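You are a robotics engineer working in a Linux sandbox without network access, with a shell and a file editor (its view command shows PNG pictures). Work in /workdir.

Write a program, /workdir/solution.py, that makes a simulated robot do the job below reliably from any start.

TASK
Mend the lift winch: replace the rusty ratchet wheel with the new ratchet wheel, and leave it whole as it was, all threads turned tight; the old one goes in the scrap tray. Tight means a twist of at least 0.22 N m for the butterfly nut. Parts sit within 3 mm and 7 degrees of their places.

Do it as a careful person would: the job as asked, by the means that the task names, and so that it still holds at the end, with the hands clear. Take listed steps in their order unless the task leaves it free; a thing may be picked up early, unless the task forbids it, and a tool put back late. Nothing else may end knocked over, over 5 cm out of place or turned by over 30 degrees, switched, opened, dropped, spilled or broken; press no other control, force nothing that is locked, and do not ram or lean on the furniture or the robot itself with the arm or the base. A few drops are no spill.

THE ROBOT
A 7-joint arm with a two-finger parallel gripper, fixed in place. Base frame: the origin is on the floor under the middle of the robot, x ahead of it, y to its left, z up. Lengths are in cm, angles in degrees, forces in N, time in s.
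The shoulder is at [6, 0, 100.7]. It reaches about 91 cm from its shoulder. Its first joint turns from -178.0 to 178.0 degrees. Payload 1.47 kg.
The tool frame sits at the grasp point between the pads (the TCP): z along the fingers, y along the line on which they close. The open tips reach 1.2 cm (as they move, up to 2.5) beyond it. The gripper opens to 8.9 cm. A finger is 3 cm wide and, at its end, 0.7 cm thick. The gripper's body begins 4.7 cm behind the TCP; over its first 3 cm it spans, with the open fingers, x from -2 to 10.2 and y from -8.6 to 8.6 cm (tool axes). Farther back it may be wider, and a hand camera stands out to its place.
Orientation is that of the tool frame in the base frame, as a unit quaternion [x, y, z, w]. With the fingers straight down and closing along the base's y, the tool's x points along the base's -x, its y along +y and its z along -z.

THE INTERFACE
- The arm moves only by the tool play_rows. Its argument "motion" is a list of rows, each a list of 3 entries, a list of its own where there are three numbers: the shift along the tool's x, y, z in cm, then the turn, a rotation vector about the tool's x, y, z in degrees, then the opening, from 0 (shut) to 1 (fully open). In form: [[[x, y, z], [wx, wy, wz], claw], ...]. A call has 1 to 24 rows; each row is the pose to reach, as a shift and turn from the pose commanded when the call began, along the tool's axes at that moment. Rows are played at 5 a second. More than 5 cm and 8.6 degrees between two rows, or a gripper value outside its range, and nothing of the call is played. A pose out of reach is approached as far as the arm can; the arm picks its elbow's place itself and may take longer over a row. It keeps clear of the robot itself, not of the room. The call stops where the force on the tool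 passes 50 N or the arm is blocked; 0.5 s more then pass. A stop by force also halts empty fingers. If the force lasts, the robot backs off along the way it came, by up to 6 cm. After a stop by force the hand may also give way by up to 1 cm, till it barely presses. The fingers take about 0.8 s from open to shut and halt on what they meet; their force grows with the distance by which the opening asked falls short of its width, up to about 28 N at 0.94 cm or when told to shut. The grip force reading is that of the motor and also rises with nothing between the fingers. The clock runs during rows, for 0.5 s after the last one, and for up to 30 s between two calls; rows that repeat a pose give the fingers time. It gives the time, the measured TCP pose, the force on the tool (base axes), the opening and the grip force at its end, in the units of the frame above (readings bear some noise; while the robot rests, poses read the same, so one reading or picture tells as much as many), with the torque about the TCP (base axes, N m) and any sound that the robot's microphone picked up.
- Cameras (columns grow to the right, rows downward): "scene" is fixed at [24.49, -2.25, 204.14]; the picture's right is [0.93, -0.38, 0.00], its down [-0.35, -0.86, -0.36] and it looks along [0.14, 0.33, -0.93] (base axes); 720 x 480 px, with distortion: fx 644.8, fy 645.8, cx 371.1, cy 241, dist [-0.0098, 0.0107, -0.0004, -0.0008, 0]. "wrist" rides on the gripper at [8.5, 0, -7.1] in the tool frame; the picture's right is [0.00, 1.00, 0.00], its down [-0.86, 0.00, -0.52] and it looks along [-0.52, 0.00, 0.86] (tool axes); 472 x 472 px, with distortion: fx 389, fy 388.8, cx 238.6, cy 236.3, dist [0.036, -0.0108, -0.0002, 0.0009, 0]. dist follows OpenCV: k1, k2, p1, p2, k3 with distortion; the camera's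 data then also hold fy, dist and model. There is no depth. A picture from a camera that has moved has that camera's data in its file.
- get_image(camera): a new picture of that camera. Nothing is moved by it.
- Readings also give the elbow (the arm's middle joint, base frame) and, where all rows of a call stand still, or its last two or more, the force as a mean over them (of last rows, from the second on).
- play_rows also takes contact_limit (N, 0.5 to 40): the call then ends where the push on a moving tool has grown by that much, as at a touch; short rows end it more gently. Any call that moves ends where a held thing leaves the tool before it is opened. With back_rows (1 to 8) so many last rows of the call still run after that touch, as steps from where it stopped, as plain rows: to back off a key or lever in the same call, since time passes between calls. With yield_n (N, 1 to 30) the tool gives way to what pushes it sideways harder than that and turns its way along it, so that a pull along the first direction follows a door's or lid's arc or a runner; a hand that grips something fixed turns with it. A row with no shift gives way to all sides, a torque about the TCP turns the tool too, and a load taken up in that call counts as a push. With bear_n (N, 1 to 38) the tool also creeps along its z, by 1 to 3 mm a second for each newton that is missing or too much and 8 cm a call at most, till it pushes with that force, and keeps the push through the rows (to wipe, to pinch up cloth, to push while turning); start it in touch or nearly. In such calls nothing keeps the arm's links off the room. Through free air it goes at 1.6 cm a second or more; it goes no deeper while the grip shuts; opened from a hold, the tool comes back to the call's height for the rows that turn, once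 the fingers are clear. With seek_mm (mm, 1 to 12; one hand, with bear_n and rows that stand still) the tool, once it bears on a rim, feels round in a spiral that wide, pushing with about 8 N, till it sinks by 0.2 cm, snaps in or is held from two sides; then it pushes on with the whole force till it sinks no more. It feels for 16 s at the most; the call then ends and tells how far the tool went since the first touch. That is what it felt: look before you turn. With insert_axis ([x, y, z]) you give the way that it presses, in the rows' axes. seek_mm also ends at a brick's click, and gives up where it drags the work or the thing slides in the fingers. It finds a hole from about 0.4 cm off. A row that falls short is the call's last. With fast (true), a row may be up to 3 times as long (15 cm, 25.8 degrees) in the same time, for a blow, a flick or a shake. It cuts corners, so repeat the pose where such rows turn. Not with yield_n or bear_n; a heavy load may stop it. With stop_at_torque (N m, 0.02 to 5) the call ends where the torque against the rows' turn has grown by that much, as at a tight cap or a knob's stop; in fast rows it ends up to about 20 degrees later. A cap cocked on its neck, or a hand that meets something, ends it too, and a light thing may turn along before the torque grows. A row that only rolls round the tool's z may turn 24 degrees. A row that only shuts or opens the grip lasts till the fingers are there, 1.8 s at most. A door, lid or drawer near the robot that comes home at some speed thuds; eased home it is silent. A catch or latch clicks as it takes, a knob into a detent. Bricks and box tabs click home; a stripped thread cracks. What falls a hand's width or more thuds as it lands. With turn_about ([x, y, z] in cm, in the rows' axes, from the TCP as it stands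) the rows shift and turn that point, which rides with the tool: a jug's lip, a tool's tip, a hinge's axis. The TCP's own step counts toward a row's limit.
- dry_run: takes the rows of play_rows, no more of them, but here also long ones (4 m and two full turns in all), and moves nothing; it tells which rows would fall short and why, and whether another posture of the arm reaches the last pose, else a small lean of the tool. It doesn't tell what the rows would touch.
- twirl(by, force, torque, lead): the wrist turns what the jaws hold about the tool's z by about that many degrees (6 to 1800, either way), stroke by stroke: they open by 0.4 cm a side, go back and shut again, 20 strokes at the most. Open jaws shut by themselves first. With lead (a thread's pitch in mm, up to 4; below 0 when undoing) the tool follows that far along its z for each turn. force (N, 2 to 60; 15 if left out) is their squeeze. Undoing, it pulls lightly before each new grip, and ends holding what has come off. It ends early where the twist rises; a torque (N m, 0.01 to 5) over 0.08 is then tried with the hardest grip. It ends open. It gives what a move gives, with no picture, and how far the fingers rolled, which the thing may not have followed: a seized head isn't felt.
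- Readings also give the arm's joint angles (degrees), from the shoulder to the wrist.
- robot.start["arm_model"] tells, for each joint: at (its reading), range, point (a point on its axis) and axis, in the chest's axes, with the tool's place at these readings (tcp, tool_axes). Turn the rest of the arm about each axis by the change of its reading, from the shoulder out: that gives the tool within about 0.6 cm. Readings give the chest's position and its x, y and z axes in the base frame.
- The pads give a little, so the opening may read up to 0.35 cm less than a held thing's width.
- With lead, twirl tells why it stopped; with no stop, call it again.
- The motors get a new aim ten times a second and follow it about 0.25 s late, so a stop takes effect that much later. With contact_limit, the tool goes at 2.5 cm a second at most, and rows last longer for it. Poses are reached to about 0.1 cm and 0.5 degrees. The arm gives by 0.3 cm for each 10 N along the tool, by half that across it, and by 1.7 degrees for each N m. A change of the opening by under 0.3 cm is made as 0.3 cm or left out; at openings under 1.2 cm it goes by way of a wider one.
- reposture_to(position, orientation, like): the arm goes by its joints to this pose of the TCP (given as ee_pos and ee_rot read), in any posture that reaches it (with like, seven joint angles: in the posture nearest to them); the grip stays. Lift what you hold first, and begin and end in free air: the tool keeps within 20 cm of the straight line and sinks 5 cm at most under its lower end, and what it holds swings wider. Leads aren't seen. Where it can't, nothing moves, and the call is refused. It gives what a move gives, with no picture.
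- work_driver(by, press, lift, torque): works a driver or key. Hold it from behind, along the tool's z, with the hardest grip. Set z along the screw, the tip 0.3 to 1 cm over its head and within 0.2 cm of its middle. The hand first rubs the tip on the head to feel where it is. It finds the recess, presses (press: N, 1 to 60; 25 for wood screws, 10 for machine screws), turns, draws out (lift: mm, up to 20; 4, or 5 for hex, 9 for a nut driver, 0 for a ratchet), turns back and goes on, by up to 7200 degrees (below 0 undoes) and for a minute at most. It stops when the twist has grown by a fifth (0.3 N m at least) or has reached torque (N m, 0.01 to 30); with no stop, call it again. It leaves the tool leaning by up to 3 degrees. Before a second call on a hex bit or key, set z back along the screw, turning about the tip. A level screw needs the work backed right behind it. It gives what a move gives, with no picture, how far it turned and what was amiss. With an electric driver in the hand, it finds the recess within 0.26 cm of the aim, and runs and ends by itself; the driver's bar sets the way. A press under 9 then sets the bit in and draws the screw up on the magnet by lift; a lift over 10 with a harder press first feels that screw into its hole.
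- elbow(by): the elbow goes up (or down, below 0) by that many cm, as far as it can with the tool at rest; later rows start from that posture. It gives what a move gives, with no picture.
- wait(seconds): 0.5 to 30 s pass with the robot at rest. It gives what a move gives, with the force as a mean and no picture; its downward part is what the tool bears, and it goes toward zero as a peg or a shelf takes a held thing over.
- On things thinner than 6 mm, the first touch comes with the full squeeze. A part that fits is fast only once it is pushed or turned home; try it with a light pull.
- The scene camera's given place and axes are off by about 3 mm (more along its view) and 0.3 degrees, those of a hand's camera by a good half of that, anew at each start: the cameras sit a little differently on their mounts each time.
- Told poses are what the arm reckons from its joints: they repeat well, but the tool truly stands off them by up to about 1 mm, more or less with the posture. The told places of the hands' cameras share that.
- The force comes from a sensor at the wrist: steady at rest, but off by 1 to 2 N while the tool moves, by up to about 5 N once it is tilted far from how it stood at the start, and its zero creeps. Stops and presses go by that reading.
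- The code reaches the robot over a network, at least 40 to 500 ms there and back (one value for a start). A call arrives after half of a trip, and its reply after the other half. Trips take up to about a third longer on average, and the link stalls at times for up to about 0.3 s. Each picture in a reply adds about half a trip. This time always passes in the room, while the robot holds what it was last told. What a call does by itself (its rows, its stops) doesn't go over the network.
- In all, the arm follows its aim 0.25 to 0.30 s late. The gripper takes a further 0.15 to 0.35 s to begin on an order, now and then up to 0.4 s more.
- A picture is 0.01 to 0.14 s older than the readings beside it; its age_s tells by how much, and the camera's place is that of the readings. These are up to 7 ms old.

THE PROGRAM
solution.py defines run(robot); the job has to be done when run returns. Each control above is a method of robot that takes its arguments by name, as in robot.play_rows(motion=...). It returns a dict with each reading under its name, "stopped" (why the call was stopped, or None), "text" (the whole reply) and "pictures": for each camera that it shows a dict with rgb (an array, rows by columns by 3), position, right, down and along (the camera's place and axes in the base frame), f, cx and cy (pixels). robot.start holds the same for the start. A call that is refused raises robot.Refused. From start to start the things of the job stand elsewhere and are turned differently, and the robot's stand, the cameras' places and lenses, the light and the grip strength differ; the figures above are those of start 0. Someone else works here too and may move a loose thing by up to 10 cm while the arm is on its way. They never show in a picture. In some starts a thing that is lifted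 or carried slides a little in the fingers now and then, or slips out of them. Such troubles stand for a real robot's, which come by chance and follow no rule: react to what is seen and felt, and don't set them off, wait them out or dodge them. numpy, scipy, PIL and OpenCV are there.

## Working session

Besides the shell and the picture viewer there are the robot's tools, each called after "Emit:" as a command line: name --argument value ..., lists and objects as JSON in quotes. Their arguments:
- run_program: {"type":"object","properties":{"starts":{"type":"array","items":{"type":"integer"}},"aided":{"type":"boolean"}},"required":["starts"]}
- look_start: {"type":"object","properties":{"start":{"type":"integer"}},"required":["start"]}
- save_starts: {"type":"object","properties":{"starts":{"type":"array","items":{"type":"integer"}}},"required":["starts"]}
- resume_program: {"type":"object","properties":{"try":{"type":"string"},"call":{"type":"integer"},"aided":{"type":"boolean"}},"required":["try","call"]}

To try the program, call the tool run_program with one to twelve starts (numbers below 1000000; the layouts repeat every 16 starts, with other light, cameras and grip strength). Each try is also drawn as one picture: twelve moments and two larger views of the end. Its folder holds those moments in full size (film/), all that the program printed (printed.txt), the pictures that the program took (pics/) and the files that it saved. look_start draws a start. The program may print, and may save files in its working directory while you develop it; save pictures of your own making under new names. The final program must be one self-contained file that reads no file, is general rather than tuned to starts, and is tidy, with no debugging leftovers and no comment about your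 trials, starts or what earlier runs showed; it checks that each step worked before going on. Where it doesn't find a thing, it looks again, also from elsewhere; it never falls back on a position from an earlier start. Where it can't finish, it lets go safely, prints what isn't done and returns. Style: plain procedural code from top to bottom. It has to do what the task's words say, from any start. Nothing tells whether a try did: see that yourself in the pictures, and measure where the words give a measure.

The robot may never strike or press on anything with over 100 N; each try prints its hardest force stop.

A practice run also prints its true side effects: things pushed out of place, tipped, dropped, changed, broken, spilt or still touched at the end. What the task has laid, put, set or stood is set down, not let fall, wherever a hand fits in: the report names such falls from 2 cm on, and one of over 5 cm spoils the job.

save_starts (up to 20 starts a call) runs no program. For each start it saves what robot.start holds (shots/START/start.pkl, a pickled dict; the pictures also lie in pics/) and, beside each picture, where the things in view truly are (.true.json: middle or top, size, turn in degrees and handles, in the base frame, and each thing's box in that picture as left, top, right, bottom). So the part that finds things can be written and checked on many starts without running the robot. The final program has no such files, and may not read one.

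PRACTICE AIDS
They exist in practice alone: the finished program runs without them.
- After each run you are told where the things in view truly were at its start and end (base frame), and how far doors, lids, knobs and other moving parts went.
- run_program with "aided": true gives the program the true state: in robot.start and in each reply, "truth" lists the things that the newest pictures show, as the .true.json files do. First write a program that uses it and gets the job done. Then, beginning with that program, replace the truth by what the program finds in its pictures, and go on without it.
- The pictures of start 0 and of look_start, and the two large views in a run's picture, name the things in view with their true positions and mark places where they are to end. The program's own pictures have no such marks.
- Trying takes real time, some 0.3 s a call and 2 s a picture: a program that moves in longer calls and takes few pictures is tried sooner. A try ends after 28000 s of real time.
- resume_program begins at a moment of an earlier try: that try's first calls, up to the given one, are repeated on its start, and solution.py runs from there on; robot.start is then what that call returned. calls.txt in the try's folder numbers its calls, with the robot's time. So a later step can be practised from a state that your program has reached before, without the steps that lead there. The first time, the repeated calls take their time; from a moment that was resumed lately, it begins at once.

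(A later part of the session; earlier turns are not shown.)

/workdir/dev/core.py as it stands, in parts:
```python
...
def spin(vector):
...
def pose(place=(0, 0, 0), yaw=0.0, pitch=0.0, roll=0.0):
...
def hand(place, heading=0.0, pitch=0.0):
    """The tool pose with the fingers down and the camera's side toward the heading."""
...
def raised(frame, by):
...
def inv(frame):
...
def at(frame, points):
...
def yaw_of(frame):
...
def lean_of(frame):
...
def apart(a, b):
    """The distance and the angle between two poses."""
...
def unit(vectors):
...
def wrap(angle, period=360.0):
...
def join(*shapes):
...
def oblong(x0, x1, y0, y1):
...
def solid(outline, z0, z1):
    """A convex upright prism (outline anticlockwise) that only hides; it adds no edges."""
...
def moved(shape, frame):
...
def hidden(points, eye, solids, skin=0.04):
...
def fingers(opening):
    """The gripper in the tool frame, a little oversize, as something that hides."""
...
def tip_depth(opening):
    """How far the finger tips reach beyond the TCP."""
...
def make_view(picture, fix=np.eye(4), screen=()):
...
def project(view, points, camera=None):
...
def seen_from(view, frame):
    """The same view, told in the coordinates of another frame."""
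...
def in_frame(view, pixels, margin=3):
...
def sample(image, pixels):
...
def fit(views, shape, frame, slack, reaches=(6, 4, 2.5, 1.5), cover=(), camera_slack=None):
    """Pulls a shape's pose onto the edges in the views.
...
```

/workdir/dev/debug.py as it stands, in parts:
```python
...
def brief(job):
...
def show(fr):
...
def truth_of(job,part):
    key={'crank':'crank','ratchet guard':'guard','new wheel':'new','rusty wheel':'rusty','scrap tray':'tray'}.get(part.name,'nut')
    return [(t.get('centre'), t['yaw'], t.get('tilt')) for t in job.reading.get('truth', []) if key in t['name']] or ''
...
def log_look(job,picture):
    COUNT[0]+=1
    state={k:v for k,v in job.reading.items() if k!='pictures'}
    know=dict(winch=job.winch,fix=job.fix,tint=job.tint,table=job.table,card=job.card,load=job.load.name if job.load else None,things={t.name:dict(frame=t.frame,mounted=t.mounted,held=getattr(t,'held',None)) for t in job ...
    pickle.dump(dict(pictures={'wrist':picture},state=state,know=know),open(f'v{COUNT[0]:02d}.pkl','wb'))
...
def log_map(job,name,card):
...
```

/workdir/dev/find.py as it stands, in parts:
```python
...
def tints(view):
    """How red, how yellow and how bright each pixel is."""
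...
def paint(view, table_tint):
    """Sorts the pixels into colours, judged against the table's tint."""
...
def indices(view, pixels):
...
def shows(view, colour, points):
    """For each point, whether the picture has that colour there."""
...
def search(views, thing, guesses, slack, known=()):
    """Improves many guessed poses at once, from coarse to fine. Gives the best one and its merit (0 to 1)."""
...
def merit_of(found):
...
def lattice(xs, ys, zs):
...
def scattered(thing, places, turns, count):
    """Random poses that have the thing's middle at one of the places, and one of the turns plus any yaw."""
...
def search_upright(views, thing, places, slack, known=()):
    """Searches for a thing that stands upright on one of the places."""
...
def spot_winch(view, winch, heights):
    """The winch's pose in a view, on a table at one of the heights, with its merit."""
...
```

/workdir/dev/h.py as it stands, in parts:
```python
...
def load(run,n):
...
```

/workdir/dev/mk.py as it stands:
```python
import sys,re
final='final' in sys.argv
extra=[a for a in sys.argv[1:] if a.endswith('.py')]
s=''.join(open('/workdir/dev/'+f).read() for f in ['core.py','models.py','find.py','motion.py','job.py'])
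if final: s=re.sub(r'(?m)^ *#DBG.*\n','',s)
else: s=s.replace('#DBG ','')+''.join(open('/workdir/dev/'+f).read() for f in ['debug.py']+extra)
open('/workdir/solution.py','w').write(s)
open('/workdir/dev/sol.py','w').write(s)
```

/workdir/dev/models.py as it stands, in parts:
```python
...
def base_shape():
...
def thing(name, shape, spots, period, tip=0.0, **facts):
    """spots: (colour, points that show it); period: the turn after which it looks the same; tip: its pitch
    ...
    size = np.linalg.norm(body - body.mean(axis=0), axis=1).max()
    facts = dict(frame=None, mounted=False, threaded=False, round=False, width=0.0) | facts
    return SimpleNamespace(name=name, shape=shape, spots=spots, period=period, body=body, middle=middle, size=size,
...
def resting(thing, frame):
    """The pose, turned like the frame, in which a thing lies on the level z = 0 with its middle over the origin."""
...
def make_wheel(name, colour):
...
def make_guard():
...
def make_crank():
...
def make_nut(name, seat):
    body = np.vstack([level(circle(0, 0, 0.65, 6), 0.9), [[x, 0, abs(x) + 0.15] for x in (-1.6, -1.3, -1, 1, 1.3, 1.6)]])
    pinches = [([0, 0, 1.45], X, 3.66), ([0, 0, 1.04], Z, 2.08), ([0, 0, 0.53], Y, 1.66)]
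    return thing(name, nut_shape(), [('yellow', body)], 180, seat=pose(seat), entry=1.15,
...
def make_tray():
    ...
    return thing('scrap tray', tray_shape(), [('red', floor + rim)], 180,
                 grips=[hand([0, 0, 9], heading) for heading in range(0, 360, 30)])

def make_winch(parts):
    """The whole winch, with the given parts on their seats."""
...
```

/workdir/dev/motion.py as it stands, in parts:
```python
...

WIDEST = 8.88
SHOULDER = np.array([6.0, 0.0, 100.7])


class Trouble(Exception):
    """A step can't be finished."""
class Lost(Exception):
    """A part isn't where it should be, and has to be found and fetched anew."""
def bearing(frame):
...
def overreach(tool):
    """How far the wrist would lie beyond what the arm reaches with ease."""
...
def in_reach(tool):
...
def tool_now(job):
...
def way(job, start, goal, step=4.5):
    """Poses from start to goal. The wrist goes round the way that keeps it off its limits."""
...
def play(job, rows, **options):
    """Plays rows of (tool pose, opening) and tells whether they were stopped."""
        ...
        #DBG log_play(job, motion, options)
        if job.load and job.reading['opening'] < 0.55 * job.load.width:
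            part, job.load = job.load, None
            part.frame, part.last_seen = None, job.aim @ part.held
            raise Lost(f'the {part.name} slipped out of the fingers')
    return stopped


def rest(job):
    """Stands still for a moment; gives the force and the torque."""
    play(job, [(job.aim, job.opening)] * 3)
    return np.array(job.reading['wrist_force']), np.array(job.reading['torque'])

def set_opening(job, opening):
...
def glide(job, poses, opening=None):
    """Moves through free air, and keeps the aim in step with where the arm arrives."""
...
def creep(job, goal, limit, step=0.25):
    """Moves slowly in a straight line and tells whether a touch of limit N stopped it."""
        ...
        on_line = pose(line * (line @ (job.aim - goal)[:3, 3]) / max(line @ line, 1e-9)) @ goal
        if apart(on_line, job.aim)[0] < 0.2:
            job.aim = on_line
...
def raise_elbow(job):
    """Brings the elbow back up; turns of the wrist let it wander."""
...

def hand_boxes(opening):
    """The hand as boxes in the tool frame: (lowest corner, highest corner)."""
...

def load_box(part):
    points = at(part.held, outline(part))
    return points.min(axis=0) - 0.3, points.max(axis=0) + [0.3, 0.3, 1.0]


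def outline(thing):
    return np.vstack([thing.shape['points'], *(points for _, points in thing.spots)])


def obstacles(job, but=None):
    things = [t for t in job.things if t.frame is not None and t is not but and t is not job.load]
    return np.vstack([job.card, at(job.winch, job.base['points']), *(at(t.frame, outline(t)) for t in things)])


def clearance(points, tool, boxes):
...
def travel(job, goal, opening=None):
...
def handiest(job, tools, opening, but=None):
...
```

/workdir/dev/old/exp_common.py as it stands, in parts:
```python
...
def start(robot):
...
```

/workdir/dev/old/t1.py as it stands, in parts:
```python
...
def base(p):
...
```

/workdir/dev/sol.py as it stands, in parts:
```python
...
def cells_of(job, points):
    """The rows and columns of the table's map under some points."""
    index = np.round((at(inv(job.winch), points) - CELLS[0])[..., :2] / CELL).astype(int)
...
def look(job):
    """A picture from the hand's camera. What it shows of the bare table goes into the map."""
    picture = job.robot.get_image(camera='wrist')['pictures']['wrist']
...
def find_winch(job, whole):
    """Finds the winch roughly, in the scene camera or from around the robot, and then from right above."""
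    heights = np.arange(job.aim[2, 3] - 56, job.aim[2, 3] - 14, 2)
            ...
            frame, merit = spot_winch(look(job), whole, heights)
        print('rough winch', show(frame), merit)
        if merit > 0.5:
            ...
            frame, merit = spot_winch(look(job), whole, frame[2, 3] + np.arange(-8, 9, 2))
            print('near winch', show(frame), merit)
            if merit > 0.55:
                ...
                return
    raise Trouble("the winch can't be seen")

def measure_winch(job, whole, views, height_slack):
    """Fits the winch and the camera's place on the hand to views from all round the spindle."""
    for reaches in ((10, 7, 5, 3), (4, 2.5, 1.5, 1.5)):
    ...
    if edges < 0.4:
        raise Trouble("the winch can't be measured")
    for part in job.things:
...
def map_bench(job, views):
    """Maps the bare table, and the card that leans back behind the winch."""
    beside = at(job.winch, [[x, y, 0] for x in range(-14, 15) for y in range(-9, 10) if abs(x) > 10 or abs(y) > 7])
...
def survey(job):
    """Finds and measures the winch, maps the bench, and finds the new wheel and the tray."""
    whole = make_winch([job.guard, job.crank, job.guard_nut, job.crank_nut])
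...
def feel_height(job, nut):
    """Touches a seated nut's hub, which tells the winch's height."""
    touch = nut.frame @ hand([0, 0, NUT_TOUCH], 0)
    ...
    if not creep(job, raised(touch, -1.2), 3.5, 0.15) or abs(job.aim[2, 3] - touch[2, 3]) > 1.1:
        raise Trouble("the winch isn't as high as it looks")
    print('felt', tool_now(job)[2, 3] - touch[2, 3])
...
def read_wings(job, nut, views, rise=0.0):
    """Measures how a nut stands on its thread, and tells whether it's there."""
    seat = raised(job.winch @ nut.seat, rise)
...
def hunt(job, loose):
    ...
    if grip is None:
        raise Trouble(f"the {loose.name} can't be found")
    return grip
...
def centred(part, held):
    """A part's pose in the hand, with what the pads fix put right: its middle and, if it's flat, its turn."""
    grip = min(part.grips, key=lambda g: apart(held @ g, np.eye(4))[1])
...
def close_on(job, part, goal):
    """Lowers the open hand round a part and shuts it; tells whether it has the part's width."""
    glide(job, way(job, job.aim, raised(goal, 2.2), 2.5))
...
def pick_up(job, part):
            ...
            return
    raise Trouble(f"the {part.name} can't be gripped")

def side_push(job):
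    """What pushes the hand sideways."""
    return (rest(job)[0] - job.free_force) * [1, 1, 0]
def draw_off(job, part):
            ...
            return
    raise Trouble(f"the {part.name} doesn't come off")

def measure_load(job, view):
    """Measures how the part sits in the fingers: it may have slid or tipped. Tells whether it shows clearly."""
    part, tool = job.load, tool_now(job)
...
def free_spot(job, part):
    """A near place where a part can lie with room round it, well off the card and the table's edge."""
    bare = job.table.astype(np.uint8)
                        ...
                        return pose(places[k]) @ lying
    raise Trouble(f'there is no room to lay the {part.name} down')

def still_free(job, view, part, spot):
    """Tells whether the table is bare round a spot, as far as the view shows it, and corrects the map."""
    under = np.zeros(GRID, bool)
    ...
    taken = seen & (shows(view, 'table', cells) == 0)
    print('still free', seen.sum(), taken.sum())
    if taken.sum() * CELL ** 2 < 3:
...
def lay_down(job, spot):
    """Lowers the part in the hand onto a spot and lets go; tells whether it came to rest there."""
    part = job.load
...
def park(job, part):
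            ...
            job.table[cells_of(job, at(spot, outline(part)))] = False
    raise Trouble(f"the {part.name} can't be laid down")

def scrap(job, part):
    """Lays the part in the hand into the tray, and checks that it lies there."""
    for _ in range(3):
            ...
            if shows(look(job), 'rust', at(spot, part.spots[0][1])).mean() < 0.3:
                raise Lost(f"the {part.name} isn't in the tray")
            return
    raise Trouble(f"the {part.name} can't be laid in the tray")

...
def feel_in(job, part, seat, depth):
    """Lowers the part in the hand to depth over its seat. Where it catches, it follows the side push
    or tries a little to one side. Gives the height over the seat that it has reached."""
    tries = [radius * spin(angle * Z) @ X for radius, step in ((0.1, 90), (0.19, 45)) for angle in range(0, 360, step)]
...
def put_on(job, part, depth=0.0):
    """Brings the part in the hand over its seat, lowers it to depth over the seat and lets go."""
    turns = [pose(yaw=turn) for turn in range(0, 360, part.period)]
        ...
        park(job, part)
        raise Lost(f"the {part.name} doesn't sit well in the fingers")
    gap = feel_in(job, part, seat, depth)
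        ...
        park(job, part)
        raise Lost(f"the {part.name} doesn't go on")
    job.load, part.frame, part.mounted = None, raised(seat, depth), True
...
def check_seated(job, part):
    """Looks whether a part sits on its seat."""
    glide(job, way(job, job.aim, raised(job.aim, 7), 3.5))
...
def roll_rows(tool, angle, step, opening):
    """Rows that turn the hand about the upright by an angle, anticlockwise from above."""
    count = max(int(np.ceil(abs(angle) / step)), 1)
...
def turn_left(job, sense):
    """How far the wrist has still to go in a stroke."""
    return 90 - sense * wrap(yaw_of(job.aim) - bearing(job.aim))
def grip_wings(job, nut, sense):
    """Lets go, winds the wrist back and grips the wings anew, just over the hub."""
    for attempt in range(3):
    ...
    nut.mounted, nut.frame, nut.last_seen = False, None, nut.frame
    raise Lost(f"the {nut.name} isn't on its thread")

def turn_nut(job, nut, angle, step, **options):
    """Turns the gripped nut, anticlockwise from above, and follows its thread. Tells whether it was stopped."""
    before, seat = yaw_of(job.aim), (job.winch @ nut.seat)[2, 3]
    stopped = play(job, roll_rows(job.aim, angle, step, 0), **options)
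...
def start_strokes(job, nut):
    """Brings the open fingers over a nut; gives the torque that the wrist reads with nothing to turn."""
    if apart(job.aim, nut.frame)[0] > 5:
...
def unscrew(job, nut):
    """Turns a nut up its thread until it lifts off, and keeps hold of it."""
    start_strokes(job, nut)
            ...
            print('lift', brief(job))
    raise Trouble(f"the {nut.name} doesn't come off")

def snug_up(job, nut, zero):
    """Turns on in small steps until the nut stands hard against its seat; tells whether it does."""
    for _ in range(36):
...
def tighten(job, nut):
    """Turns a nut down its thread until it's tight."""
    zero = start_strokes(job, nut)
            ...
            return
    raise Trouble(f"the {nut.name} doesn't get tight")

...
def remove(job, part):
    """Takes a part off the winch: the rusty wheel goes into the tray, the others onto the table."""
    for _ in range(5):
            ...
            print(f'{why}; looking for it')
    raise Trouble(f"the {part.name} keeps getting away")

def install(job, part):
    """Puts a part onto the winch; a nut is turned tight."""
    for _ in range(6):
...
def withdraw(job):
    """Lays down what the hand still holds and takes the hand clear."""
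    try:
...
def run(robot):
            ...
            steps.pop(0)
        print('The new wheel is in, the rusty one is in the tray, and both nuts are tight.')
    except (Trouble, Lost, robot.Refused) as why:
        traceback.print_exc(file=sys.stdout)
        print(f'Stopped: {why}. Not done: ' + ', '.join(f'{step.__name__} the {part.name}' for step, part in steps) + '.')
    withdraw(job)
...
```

View /workdir/dev/v.png

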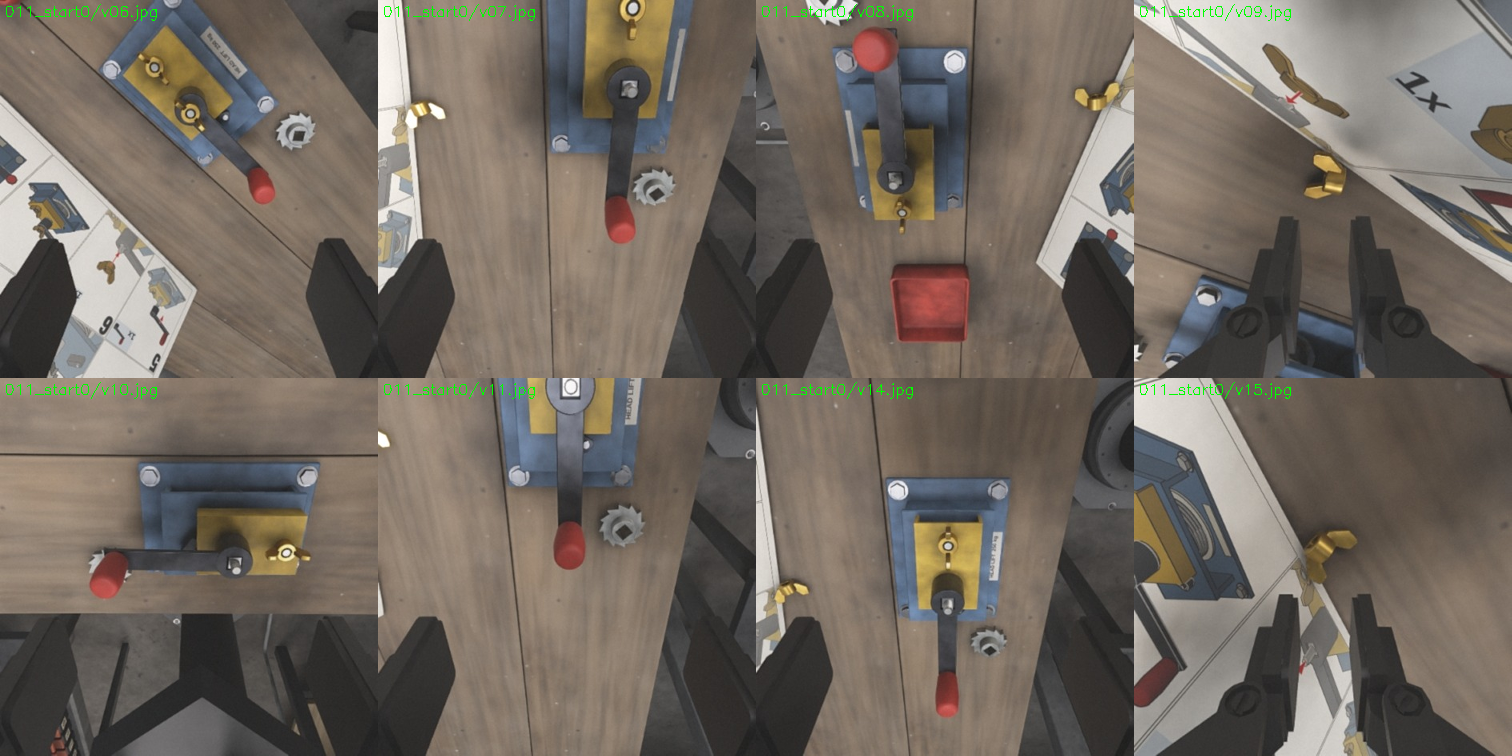

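```bash
cd /workdir/runs && for r in 012_start2 012_start3 012_start7 012_start13 012_start1; do echo == $r; python3 - <<E
import re
L=open('$r/plays.txt').read().split('\n')
last=-99
o=[]
for l in L:
    m=re.search(r't=([\d.]+).*j=\[([^]]*)\]',l)
    if m and float(m.group(1))>last+28:
        last=float(m.group(1)); j=m.group(2).split(','); o.append(f"{last:.0f}:{j[2]}/{j[4]}")
print(' '.join(o))
E
done; grep "^wings" 012_start3/printed.txt | sed -n 4,18p | cut -c1-190; python3 -c "
import pickle;d=pickle.load(open('/workdir/shots/0/start.pkl','rb'));print(d['arm_model'])"
```

```text
== 012_start2
1:1/0 29:1/0 58:16/-2 86:31/-4 115:42/-6 143:46/-13 172:27/-6 202:42/-11 230:78/-43 260:56/-14 288:71/-49 317:78/-38 346:60/-52 377:71/-43 405:62/-52 437:75/-37 468:54/-16 498:15/-4 527:23/-6 555:25/-16 584:18/-2 613:13/-2 642:11/-2 670:11/-2
== 012_start3
1:1/0 31:-11/4 61:19/-6 90:29/-10 119:37/-13 149:36/-18 178:12/-5 209:18/-8 240:26/-11 268:64/-29 297:48/-42 326:36/-30 354:51/-23 383:62/-28 412:115/33 444:144/16 473:139/19 505:118/37 534:138/20 562:152/13 592:144/17 620:104/45 648:132/19 677:132/19 710:133/19
== 012_start7
1:1/0 30:-35/23 59:2/-1 92:-27/17 120:-21/13 149:16/-9 180:-18/12 210:22/-15 242:-7/5 272:27/-26 303:24/-16 331:12/-12 361:11/-8 390:1/-1 418:-4/3 447:-7/5 475:-10/7 507:-14/10 536:13/-9 564:21/-19 594:22/-18 623:-11/7 656:17/-11 686:14/-9
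== 012_start13
1:1/0 30:-37/25 58:-2/1 87:1/0 116:5/-3 144:8/-6 174:-22/15 203:-17/12 233:20/-14 261:-5/3 293:31/-25 322:-9/6 351:14/-9 381:12/-9 409:28/-15 438:-5/3 468:-6/4 497:-8/5 525:23/-16 553:27/-16 584:26/-17 612:25/-15 642:-10/7 671:-10/6
== 012_start1
1:-37/-24 31:-48/27 61:-13/6 90:-9/4 118:-2/1 147:7/-4
wings crank's nut 0.0 t=43.1 p=[37.58,40.24,86.56] yaw=-45.0 F=[-1.1,-1.3,0.2] T=[-0.03,0.04,-0.01] op=0.4 j=[62,15,-11,116,4,50,94]
wings crank's nut 0.06 t=51.6 p=[37.6,40.2,86.64] yaw=-38.2 F=[0.6,0.7,0.2] T=[0.01,-0.01,-0.01] op=0.4 j=[56,15,-5,116,2,49,89]
wings crank's nut 0.13 t=59.1 p=[37.57,40.24,86.74] yaw=-38.2 F=[-1.0,-1.3,0.4] T=[-0.02,0.03,-0.02] op=0.4 j=[53,15,-1,116,0,50,90]
wings crank's nut 0.19 t=66.1 p=[37.56,40.22,86.77] yaw=-38.0 F=[0.7,0.6,0.0] T=[-0.01,0.03,0.0] op=0.4 j=[50,14,2,116,0,50,90]
wings crank's nut 0.25 t=73.0 p=[37.55,40.24,86.82] yaw=-37.9 F=[0.6,0.8,0.3] T=[0.03,-0.03,-0.01] op=0.4 j=[49,14,4,116,-2,50,91]
wings crank's nut 0.31 t=80.2 p=[37.55,40.22,86.91] yaw=-38.1 F=[0.7,0.6,0.1] T=[0.04,0.0,-0.01] op=0.4 j=[47,14,5,116,-2,50,91]
wings crank's nut 0.38 t=87.6 p=[37.57,40.23,86.97] yaw=-38.2 F=[0.0,-0.1,0.1] T=[-0.02,0.02,-0.02] op=0.4 j=[46,14,6,116,-2,50,92]
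wings crank's nut 0.44 t=94.7 p=[37.58,40.2,87.02] yaw=-38.1 F=[0.4,0.4,0.3] T=[0.0,0.02,-0.01] op=0.4 j=[43,15,9,116,-3,50,92]
wings crank's nut 0.5 t=102.3 p=[37.57,40.21,87.05] yaw=-38.2 F=[0.1,-0.1,0.1] T=[-0.02,0.06,-0.01] op=0.4 j=[43,14,10,116,-3,50,92]
wings crank's nut 0.56 t=110.0 p=[37.55,40.23,87.09] yaw=-38.2 F=[0.4,0.4,0.2] T=[0.0,0.02,-0.03] op=0.4 j=[40,14,12,116,-4,50,93]
wings crank's nut 0.63 t=116.9 p=[37.56,40.23,87.19] yaw=-38.2 F=[0.1,0.3,0.3] T=[-0.02,0.0,-0.03] op=0.4 j=[38,14,14,116,-5,50,93]
wings crank's nut 0.69 t=125.3 p=[37.79,40.06,87.23] yaw=-38.5 F=[-0.9,-1.2,0.2] T=[-0.03,0.02,-0.01] op=0.4 j=[37,15,15,116,-5,50,94]
wings guard's nut 0.0 t=178.2 p=[40.82,36.92,83.65] yaw=-45.8 F=[0.0,0.0,0.4] T=[-0.02,0.02,0.0] op=0.4 j=[36,17,12,118,-5,45,96]
wings guard's nut 0.06 t=187.5 p=[40.77,36.98,83.74] yaw=-43.7 F=[0.9,0.9,0.4] T=[0.0,0.03,-0.02] op=0.4 j=[35,17,13,118,-6,45,95]
wings guard's nut 0.13 t=194.5 p=[40.84,36.96,83.8] yaw=-43.9 F=[0.4,-0.3,0.3] T=[0.0,0.02,-0.03] op=0.4 j=[34,17,13,118,-6,45,95]
{'at': [97.64, 1.68, 0.22, 100.3, 0.0, 78.04, -82.14], 'range': [[-175.0, 175.0], [-116.0, 118.0], [-175.0, 175.0], [-3.0, 181.0], [-175.0, 175.0], [-95.0, 178.0], [-175.0, 175.0]], 'point': [[6.0, 0.0, 0.0], [6.0, 0.0, 0.0], [5.89, 0.85, 29.29], [5.17, 6.05, 29.13], [0.37, 40.83, 29.61], [0.37, 40.83, 29.61], [-0.67, 48.36, 19.91]], 'axis': [[0.0, 0.0, 1.0], [-0.9911, -0.1329, 0.0], [-0.0039, 0.029, 0.9996], [-0.9906, -0.1367, 0.0001], [-0.1337, 0.9691, -0.2075], [-0.9906, -0.1367, 0.0001], [0.0, -0.0002, -1.0]], 'slides': [False, False, False, False, False, False, False], 'tcp': [-0.67, 48.36, 4.93], 'tool_axes': [[-1.0, 0.0001, 0.0], [0.0001, 1.0, -0.0002], [0.0, -0.0002, -1.0]]}
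```

```bash
cd /workdir/dev && cp motion.py job.py old/ 2>/dev/null; python3 - <<'E'
import re
s=open('motion.py').read()
s=s.replace('''        if job.load and job.reading['opening'] < 0.55 * job.load.width:
            part, job.load = job.load, None
            part.frame, part.last_seen = None, job.aim @ part.held
            raise Lost(f'the {part.name} slipped out of the fingers')
    return stopped
''','''        if job.load and (job.reading['opening'] < 0.7 * job.load.grip.width or 'left the tool' in str(job.reading['stopped'])):
            part, job.load = job.load, None
            part.frame = job.aim @ part.held
            lose(part)
            set_opening(job, part.grip.width + ROOM)
            raise Lost(f'the {part.name} slipped out of the fingers')
    return stopped


def lose(thing):
    """Forgets where a thing is, and notes where to start looking for it."""
    if thing.frame is not None:
        thing.last_seen = at(thing.frame, thing.middle)
    thing.frame, thing.mounted = None, False
''')
s=s.replace('''WIDEST = 8.88
''','''WIDEST = 8.88
ROOM = 1.6
''')
s=s.replace("if apart(on_line, job.aim)[0] < 0.2:","if apart(on_line, job.aim)[0] < 0.6:")
s=s.replace('''def hand_boxes(opening):''','''def ease_arm(job):
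    """Takes the empty hand up and the arm back to its plain posture, if it has wandered from that."""
    if abs(job.reading['joint angles'][2]) > 35:
        glide(job, way(job, job.aim, in_reach(raised(job.aim, max(job.winch[2, 3] + 24 - job.aim[2, 3], 0)))))
        like = [bearing(job.aim), 20, 0, 100, 0, 60, wrap(bearing(job.aim) - yaw_of(job.aim))]
        try:
            job.reading = job.robot.reposture_to(position=job.reading['ee_pos'], orientation=job.reading['ee_rot'], like=like)
            job.aim = tool_now(job)
        except job.robot.Refused:
            #DBG traceback.print_exc(file=sys.stdout)
            raise_elbow(job)
        #DBG print('eased', brief(job))


def hand_boxes(opening):''')
s=s.replace('''def load_box(part):
    points = at(part.held, outline(part))
    return points.min(axis=0) - 0.3, points.max(axis=0) + [0.3, 0.3, 1.0]


def outline(thing):
    return np.vstack([thing.shape['points'], *(points for _, points in thing.spots)])


def obstacles(job, but=None):
    things = [t for t in job.things if t.frame is not None and t is not but and t is not job.load]
    return np.vstack([job.card, at(job.winch, job.base['points']), *(at(t.frame, outline(t)) for t in things)])
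''','''def hand_corners(opening):
    return np.vstack([lattice(*zip(low, high)) for low, high in hand_boxes(opening)])


def load_box(part):
    points = at(part.held, part.body)
    return points.min(axis=0) - 0.3, points.max(axis=0) + [0.3, 0.3, 1.0]


def others(job, but=None):
    """The things whose places are known, but for one and for what the hand holds."""
    return [thing for thing in job.things if thing.frame is not None and thing is not but and thing is not job.load]


def obstacles(job, but=None):
    return np.vstack([job.card, at(job.winch, job.base['points']), *(at(t.frame, t.body) for t in others(job, but))])
''')
open('motion.py','w').write(s)

s=open('models.py').read()
s=s.replace("facts = dict(frame=None, mounted=False, threaded=False, round=False, width=0.0) | facts","facts = dict(frame=None, last_seen=None, mounted=False, threaded=False, round=False, pinches=[]) | facts")
s=s.replace("grips=[hand([0, 0, 9], heading) for heading in range(0, 360, 30)])","grips=[hand([0, 0, 9], heading) for heading in range(0, 360, 30)], width=7.2)")
s=s.replace("pinches = [([0, 0, 1.45], X, 3.66), ([0, 0, 1.04], Z, 2.08), ([0, 0, 0.53], Y, 1.66)]","pinches = [([0, 0, 1.45], X, 3.66), ([0, 0, 1.04], Z, 2.08), ([0, 0, 0.53], Y, 1.66)]")
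open('models.py','w').write(s)
E
cat > job.py <<'E'


# ---------------------------------------------------------------- getting to know the bench

CELL = 0.5
GRID = (200, 120)
CELLS = lattice(CELL * np.arange(GRID[0]) - 55, CELL * np.arange(GRID[1]) - 25, [0])
FLAT = [1, 1, 0, 0, 0, 8]
FREE = [1, 1, 1, 8, 8, 8]


def cells_of(job, points):
    """The rows and columns of the table's map under some points."""
    index = np.round((at(inv(job.winch), points) - CELLS[0])[..., :2] / CELL).astype(int)
    return tuple(np.moveaxis(np.clip(index, 0, np.array(GRID) - 1), -1, 0))


def grown(mask, by):
    size = 2 * round(by / CELL) + 1
    return cv2.dilate(mask.astype(np.uint8), cv2.getStructuringElement(cv2.MORPH_ELLIPSE, (size, size))) > 0


def filled(mask):
    """The convex hull of a mask."""
    out = np.zeros(GRID, np.uint8)
    return cv2.fillConvexPoly(out, cv2.convexHull(cv2.findNonZero(mask.astype(np.uint8))), 1) > 0 if mask.any() else mask


def cells_under(job, points):
    mask = np.zeros(GRID, bool)
    mask[cells_of(job, points)] = True
    return filled(mask)


def cells_showing(job, view, colour):
    cells = at(job.winch, CELLS)
    near = np.linalg.norm(cells - view['camera'][:3, 3], axis=1) < view['focal'][0] / 3.5
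    return (near & (shows(view, colour, cells) > 0)).reshape(GRID)


def look(job):
    """A picture from the hand's camera. What it shows of the bare table goes into the map."""
    picture = job.robot.get_image(camera='wrist')['pictures']['wrist']
    job.view = make_view(picture, job.fix, moved(fingers(job.reading['opening']), tool_now(job))['solids'])
    #DBG log_look(job, picture)
    if job.tint is not None:
        paint(job.view, job.tint)
        job.table |= cells_showing(job, job.view, 'table')
    return job.view


def find_winch(job, whole):
    """Finds the winch roughly, in the scene camera or from around the robot, and then from right above."""
    heights = np.arange(job.aim[2, 3] - 56, job.aim[2, 3] - 14, 2)
    home = raised(job.aim, 3)
    for swing in (0, 40, -40, 80, -80, 0):
        goal = pose(SHOULDER) @ pose(yaw=np.clip(bearing(home) + swing, -100, 100) - bearing(home)) @ pose(-SHOULDER) @ home
        glide(job, way(job, job.aim, goal), WIDEST)
        frame, merit = spot_winch(make_view(job.robot.get_image(camera='scene')['pictures']['scene']), whole, heights)
        if merit < 0.45:
            frame, merit = spot_winch(look(job), whole, heights)
        #DBG print('rough winch', show(frame), merit)
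        if merit > 0.45:
            over = frame @ hand([0, 0, 32], 90)
            glide(job, way(job, job.aim, in_reach(raised(over, max(job.aim[2, 3] - over[2, 3], 0)))))
            raise_elbow(job)
            frame, merit = spot_winch(look(job), whole, frame[2, 3] + np.arange(-8, 9, 2))
            #DBG print('near winch', show(frame), merit)
            if merit > 0.5:
                job.winch = frame
                return
    raise Trouble("the winch can't be seen")


def measure_winch(job, whole, views, height_slack):
    """Fits the winch and the camera's place on the hand to views from all round the spindle."""
    for reaches in ((10, 7, 5, 3), (4, 2.5, 1.5, 1.5)):
        job.winch, edges = fit(views, whole.shape, job.winch, [1, 1, height_slack, 0, 0, 3], reaches,
                               camera_slack=[0.3, 0.3, 0.3, 0.5, 0.5, 0.5])
    job.fix = inv(views[0]['told']) @ views[0]['camera']
    #DBG print('winch', show(job.winch), edges, 'fix', show(job.fix))
    if edges < 0.4:
        raise Trouble("the winch can't be measured")
    for part in job.things:
        if part.mounted:
            part.frame = job.winch @ part.seat


def shift_winch(job, shift):
    """Corrects the place of the winch and of all that is on it."""
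    job.winch = pose(shift) @ job.winch
    for part in job.things:
        if part.mounted:
            part.frame = pose(shift) @ part.frame


def map_bench(job, views):
    """Maps the bare table, and the card that leans back behind the winch."""
    beside = at(job.winch, [[x, y, 0] for x in range(-14, 15) for y in range(-9, 10) if abs(x) > 10 or abs(y) > 7])
    samples = []
    for view in views:
        pixels = project(view, beside[~hidden(beside, view['camera'][:3, 3], view['screen'])])
        samples.append(sample(tints(view), pixels[None])[0][in_frame(view, pixels)])
    job.tint = np.median(np.vstack(samples), axis=0)
    paper = np.zeros(GRID, bool)
    for view in views:
        paint(view, job.tint)
        job.table |= cells_showing(job, view, 'table')
        paper |= cells_showing(job, view, 'paper')
    paper &= ~job.table & (CELLS[:, 1] > 8).reshape(GRID)
    count, labels, sizes, _ = cv2.connectedComponentsWithStats(paper.astype(np.uint8))
    card = grown(filled(np.isin(labels, [k for k in range(1, count) if sizes[k, cv2.CC_STAT_AREA] * CELL ** 2 > 40])), 1)
    depth = CELL * np.cumsum(card, axis=1)
    points = (CELLS + np.outer(np.minimum(2 * depth, 27), Z)).reshape(*GRID, 3)
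    job.card = at(job.winch, points[::3][card[::3] & (depth[::3] < 16)])
    #DBG log_map(job, 'map', card)


def survey(job):
    """Finds and measures the winch, maps the bench, and finds the new wheel and the tray."""
    whole = make_winch([job.guard, job.crank, job.guard_nut, job.crank_nut])
    find_winch(job, whole)
    views = []
    for heading, height in ((225, 30), (180, 19), (90, 19), (0, 19), (-45, 30)):
        glide(job, way(job, job.aim, in_reach(job.winch @ hand([0, 0, height], heading))))
        views.append(look(job))
    measure_winch(job, whole, views, 1)
    map_bench(job, views)
    read_wings(job, job.crank_nut, views)
    feel_height(job, job.crank_nut)
    measure_winch(job, whole, views, 0)
    for nut in (job.crank_nut, job.guard_nut):
        read_wings(job, nut, views)
    for loose in (job.new_wheel, job.tray):
        frame, merit = max((find_upright(job, view, loose) for view in views), key=merit_of)
        #DBG print(loose.name, show(frame), merit)
        loose.frame, loose.last_seen = frame if merit > 0.6 else None, job.winch[:3, 3]
        if loose.frame is None:
            hunt(job, loose)


def feel_height(job, nut):
    """Touches a seated nut's hub, which tells the winch's height."""
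    touches = [nut.frame @ hand([0, 0, NUT_TOUCH], heading) for heading in (0, 180)]
    touch = touches[handiest(job, touches, 1.3, nut)]
    travel(job, raised(touch, 2.2), 1.3)
    if not creep(job, raised(touch, -1.2), 3.5, 0.15) or abs(job.aim[2, 3] - touch[2, 3]) > 1.1:
        raise Trouble("the winch isn't as high as it looks")
    #DBG print('felt', tool_now(job)[2, 3] - touch[2, 3])
    shift_winch(job, (tool_now(job) - touch)[2, 3] * Z)
    glide(job, [raised(job.aim, 1.5)])


def read_wings(job, nut, views, rise=0.0):
    """Measures how a nut stands on its thread, and tells whether it's there."""
    seat = raised(job.winch @ nut.seat, rise)
    frame, edges = max((fit(views, nut.shape, seat @ pose(yaw=yaw), [0.05, 0.05, 0.3, 0, 0, 10], (4, 2.5, 1.5))
                        for yaw in range(0, 180, 12)), key=merit_of)
    #DBG print('read wings', nut.name, show(inv(seat) @ frame), round(edges, 2))
    nut.frame = pose(seat[:3, 3], yaw_of(frame))
    return edges > 0.35


# ---------------------------------------------------------------- choosing a grip
# A grip is the tool's pose in the part's frame and the part's width between the pads.
# It is plain if the part can be put on the winch in it.

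TILTS = np.array([hand([0, 0, 0], 0, pitch) @ pose(roll=roll) for pitch in range(-65, 26, 5) for roll in range(-45, 46, 15)])


def best_tilt(part, held, width):
    """The tilt of the hand that stands a held part most nearly upright while the hand stays off the table,
    and the lean that is left."""
    level_out = part.upright @ inv(held)
    tilts = np.vstack([[pose(yaw=-yaw_of(level_out)) @ level_out], TILTS])
    ups = tilts[:, 2, :3].T
    fits = (hand_corners(width + ROOM) @ ups).min(axis=0) > (at(held, part.body) @ ups).min(axis=0) - 0.05
    leans = np.degrees(np.arccos(np.clip(level_out[2, :3] @ ups, -1, 1))) + 200 * ~fits
    return tilts[leans.argmin()], leans.min()


def pinching_tools(part):
    """Tool poses, with widths, in which the pads would close on a part as it lies."""
    for middle, axis, width in part.pinches:
        for x, y, z in np.outer((1, -1), part.frame[:3, :3] @ axis):
            slope = np.degrees(np.arcsin(np.clip(z, -1, 1)))
            for roll in [r for r in (-slope, -slope / 2, 0) if abs(r) < 40 and abs(r + slope) < 25]:
                jaws = pose(at(part.frame, middle), np.degrees(np.arctan2(y, x)) + 90, roll=roll)
                for pitch, aside, depth in lattice((-40, -25, -12, 0, 12, 25), (0, 0.8), (0.45, 0.7, 1.2)):
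                    yield jaws @ hand([0, 0, 0], 0, pitch) @ pose([aside, 0, depth - tip_depth(width)]), width


def best_pinch(job, part):
    """The grip by which a part that lies askew or hemmed in is best taken to stand it up, if there is one."""
    points = obstacles(job, part)
    solids = [planes for shape, frame, _ in known(job, part) for planes in moved(shape, frame)['solids']]
    solids.append(np.array([[0, 0, 1, -job.winch[2, 3]]]))
    best, least = None, np.inf
    for tool, width in pinching_tools(part):
        held = inv(tool) @ part.frame
        x, y, z = at(held, part.body).T
        between = (np.abs(x) < 1.6) & (z < tip_depth(width))
        if overreach(tool) > 0 or not between.any() or np.abs(y[between]).max() > width / 2 + 0.45 or z.min() < -4:
            continue
        corners = at(tool, np.vstack([hand_corners(width), hand_corners(width + ROOM)]))
        room = min((corners @ planes[:, :3].T + planes[:, 3]).max(axis=1).min() for planes in solids)
        if room < 0.03:
            continue
        cost = (max(best_tilt(part, held, width)[1], 8) - 20 * min(room, 0.3) + 0.15 * (180 - lean_of(tool))
                - 20 * min(tip_depth(width) - z[between].mean(), 1) + 10 * (np.abs(y[between]).max() - width / 2)
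                + 0.4 * max(abs(wrap(yaw_of(tool) - bearing(tool))) - 140, 0))
        if cost < least and min(clearance(points, raised(tool, up), hand_boxes(width + ROOM)) for up in (0, 2, 4)) > 0.15:
            best, least = SimpleNamespace(tool=inv(held), width=width, plain=False), cost
    #DBG print('pinch', part.name, best and (show(part.frame @ best.tool), best.width, best_tilt(part, inv(best.tool), best.width)[1]), least)
    return best


def choose_grip(job, part):
    """Settles on a plain grip if the part stands upright with room round it, else on a pinch."""
    tools = [part.frame @ grip for grip in part.grips]
    best = handiest(job, tools, part.width + ROOM, part)
    part.grip = SimpleNamespace(tool=part.grips[best], width=part.width, plain=True)
    upright = min(lean_of(part.frame), lean_of(part.frame @ inv(part.upright))) < 12
    if part.pinches and not part.mounted and not (upright and clearance(obstacles(job, part), tools[best], hand_boxes(part.width + ROOM)) > 0.1):
        pinch = best_pinch(job, part)
        if pinch is None and not upright:
            raise Trouble(f"the {part.name} lies where the fingers can't get at it")
        part.grip = pinch or part.grip


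# ---------------------------------------------------------------- finding loose things

def known(job, but):
    """The shapes, poses and colours of all the things that have been found, but for one."""
    out = [(job.base, job.winch, 'blue')] + [(t.shape, t.frame, t.spots[0][0]) for t in others(job, but)]
    return out + ([(job.load.shape, tool_now(job) @ job.load.held, job.load.spots[0][0])] if job.load else [])


def unclaimed(job, loose, places):
    """Which of the places aren't taken by another thing of the same kind."""
    twins = [at(t.frame, t.middle) for t in others(job, loose) if t.size == loose.size]
    return np.all([np.linalg.norm(places - twin, axis=-1) > 1.8 for twin in twins + [SHOULDER]], axis=0)


def vetted(job, loose, found):
    return found if found[0] is not None and unclaimed(job, loose, at(found[0], loose.middle)) else (None, 0.0)


def find_upright(job, view, loose):
    """Searches one view for a thing that stands on the table."""
    places = at(job.winch, CELLS[grown(job.table, 1 + 0.7 * loose.size).ravel() & np.any(np.abs(CELLS) > [8.5, 6, 0], axis=1)])
    return vetted(job, loose, search_upright([view], loose, places[unclaimed(job, loose, places)], FLAT, known(job, loose)))


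def find_askew(job, views, loose):
    """Searches several views for a thing that lies any way up, on the table or on the winch."""
    near_winch = np.all(np.abs(CELLS) < [11, 9, 1], axis=1)
    on_bench = grown(job.table, 1 + 0.7 * loose.size).ravel() | near_winch
    places = at(job.winch, np.vstack([CELLS[on_bench if z < loose.size else near_winch] + z * Z for z in np.arange(0.7, 14, 0.5)]))
    colour, things = loose.spots[0][0], known(job, loose)
    places = places[(np.sum([shows(view, colour, places) for view in views], axis=0) > 1) & unclaimed(job, loose, places)]
    solids = [planes for shape, frame, _ in things for planes in moved(shape, frame)['solids']]
    alike = [planes for shape, frame, tint in things if tint == colour for planes in moved(shape, frame)['solids']]
    refuted, plain = np.zeros((2, len(places)), bool)
    for view in views:
        eye = view['camera'][:3, 3]
        seen = in_frame(view, project(view, places)) & ~hidden(places, eye, solids + view['screen'])
        refuted |= seen & (cv2.dilate(view['colours'][colour], np.ones((7, 7)))[indices(view, project(view, places))] == 0)
        plain |= seen & (shows(view, colour, places) > 0) & ~hidden(2 * places - eye, eye, alike, -0.3)
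    refuted |= hidden(places, places + 0.01, solids, -0.3)
    rolls = [spin(90 * X), spin(-90 * X), spin(180 * X), loose.upright[:3, :3]]
    turns = np.vstack([rolls * 100, Rotation.random(400, random_state=0).as_matrix()])
    return max((vetted(job, loose, search(views, loose, scattered(loose, places[some & ~refuted], turns, 16000), FREE, things))
                for some in (plain, ~plain)), key=merit_of)


def close_look(job, loose, views=()):
    """Goes over a loose thing and measures it there: as standing on the table or, with earlier views,
    as lying any way. Tells whether it's there."""
    for _ in range(4):
        choose_grip(job, loose)
        before = loose.frame
        travel(job, in_reach(raised(before @ loose.grip.tool, 6)), job.opening if job.load else loose.grip.width + ROOM)
        view, things = look(job), known(job, loose)
        if views:
            views = [*views, view]
            found = search(views, loose, np.array([before] * 30), FREE, things)
        else:
            found = search([view], loose, np.array([before] * 30), FLAT, things)
            if merit_of(found) < 0.75:
                found = max(found, find_upright(job, view, loose), key=merit_of)
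        frame, merit = found
        #DBG print('close', loose.name, len(views), show(frame), round(merit, 2), truth_of(job, loose))
        if merit < (0.42 if views else 0.68):
            break
        loose.frame = min((frame @ pose(yaw=turn) for turn in range(0, 360, 30 if loose.round else loose.period)),
                          key=lambda other: apart(other, before)[1] if not loose.round or wrap(yaw_of(inv(frame) @ other), 90) ** 2 < 1 else 999)
        shift, angle = apart(loose.frame, before)
        if shift < 1.5 and angle < 10:
            return True
    lose(loose)
    return False


def hunt(job, loose, upright=True):
    """Finds a thing: where it was, or else from round that place and then from all along the bench.
    Unless it is taken to stand upright, it is measured from several sides."""
    if upright and loose.frame is not None and close_look(job, loose):
        return
    lose(loose)
    x, y, _ = at(inv(job.winch), loose.last_seen)
    for x, y in [(x, np.clip(y, -3, 3))] + sorted(((u, 0) for u in (-27, -9, 8, 24)), key=lambda stand: abs(stand[0] - x)):
        views = []
        for heading in sorted((0, 90, 180), reverse=abs(wrap(yaw_of(inv(job.winch) @ job.aim))) > 90):
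            stand = job.winch @ pose([x, y, 0], heading) @ hand([3, 0, 22])
            travel(job, in_reach(stand), job.opening if job.load else WIDEST)
            views.append(look(job))
            frame, merit = find_upright(job, views[-1], loose) if upright else (None, 0.0)
            #DBG print('hunt', loose.name, show(frame), round(merit, 2), truth_of(job, loose))
            loose.frame = frame if merit > 0.68 else None
            if loose.frame is not None and close_look(job, loose):
                return
        frame, merit = find_askew(job, views, loose)
        #DBG print('askew', loose.name, show(frame), round(merit, 2), truth_of(job, loose))
        loose.frame = frame if merit > 0.42 else None
        if loose.frame is not None and close_look(job, loose, views):
            return
    raise Trouble(f"the {loose.name} can't be found")


def note_seat(job, part):
    """Counts a part that has turned up on its seat as mounted."""
    off = inv(job.winch @ part.seat) @ part.frame
    turn = yaw_of(off) - (0 if part.threaded else wrap(yaw_of(off), part.period))
    seated = job.winch @ part.seat @ pose(np.clip(off[2, 3], 0, THREAD * part.threaded) * Z, turn)
    shift, angle = apart(seated, part.frame)
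    if shift < 0.35 and angle < 8:
        part.frame, part.mounted = seated, True


# ---------------------------------------------------------------- taking and laying down

def centred(part, held):
    """A part's pose in the hand, with what the pads fix put right: its middle and, if it's flat, its turn."""
    off = held @ part.grip.tool
    turn, pitch, _ = Rotation.from_matrix(off[:3, :3]).as_euler('ZYX', degrees=True)
    return pose(off[:3, 3] * [1, 0, 1]) @ pose(pitch=pitch) @ pose(yaw=turn if part.round else 0) @ inv(part.grip.tool)


def close_on(job, part):
    """Lowers the open hand round a part and shuts it; tells whether it has the part's width."""
    goal, opening = part.frame @ part.grip.tool, part.grip.width + ROOM
    up = unit(Z - goal[2, 1] * goal[:3, 1])
    if part.mounted:
        travel(job, raised(goal, 3.5), opening)
    glide(job, way(job, job.aim, pose((2.2 if part.grip.plain else 5) * up) @ goal, 2.5))
    blocked = creep(job, goal, 4, 0.4) and job.aim[2, 3] > goal[2, 3] + 0.25
    held = inv(tool_now(job)) @ part.frame
    job.free_force = np.array(job.reading['wrist_force'])
    if blocked or abs(set_opening(job, 0) - part.grip.width) > (0.25 if part.grip.plain else 0.45):
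        #DBG print('no grip', part.name, blocked, brief(job))
        set_opening(job, opening)
        return False
    job.load, part.held = part, centred(part, held)
    return True


def side_push(job):
    """What pushes the hand sideways."""
    return (rest(job)[0] - job.free_force) * [1, 1, 0]


def lift(job, part):
    """Lifts the gripped part clear, straight up and without forcing it."""
    top = job.aim[2, 3] + part.entry + 0.3
    for _ in range(8):
        eased = pose(0.015 * side_push(job)) @ job.aim
        #DBG print('draw', part.name, brief(job))
        if not creep(job, raised(eased, top - eased[2, 3]), 9, 0.45):
            part.mounted = False
            return
    part.mounted = True
    raise Trouble(f"the {part.name} doesn't come off")


def measure_load(job, view):
    """Measures how the part sits in the fingers: it may have slid or tipped. Tells whether it shows clearly."""
    part, tool = job.load, tool_now(job)
    local = seen_from(view, tool)
    held, edges = fit([local], part.shape, part.held, [0.3, 0.3, 0, 0, 0, 2], (4, 2.5, 1.5))
    for pitch, aside in ((0, 0), (-8, 0), (8, 0), (0, -0.6), (0, 0.6), (-18, 0), (18, 0)):
        for slide in (0, 0.3, 0.6, 0.9):
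            guess = pose(aside * X - slide * tool[2, :3]) @ pose(2 * Z, pitch=pitch) @ pose(-2 * Z) @ part.held
            other, other_edges = fit([local], part.shape, guess, [0.3, 0.3, 0.3, 0, 5, 2])
            if other_edges > edges + 0.08:
                held, edges = other, other_edges
        if edges > 0.5:
            break
    #DBG print('held', part.name, 'was', show(part.held), 'now', show(held), round(edges, 2), truth_of(job, part))
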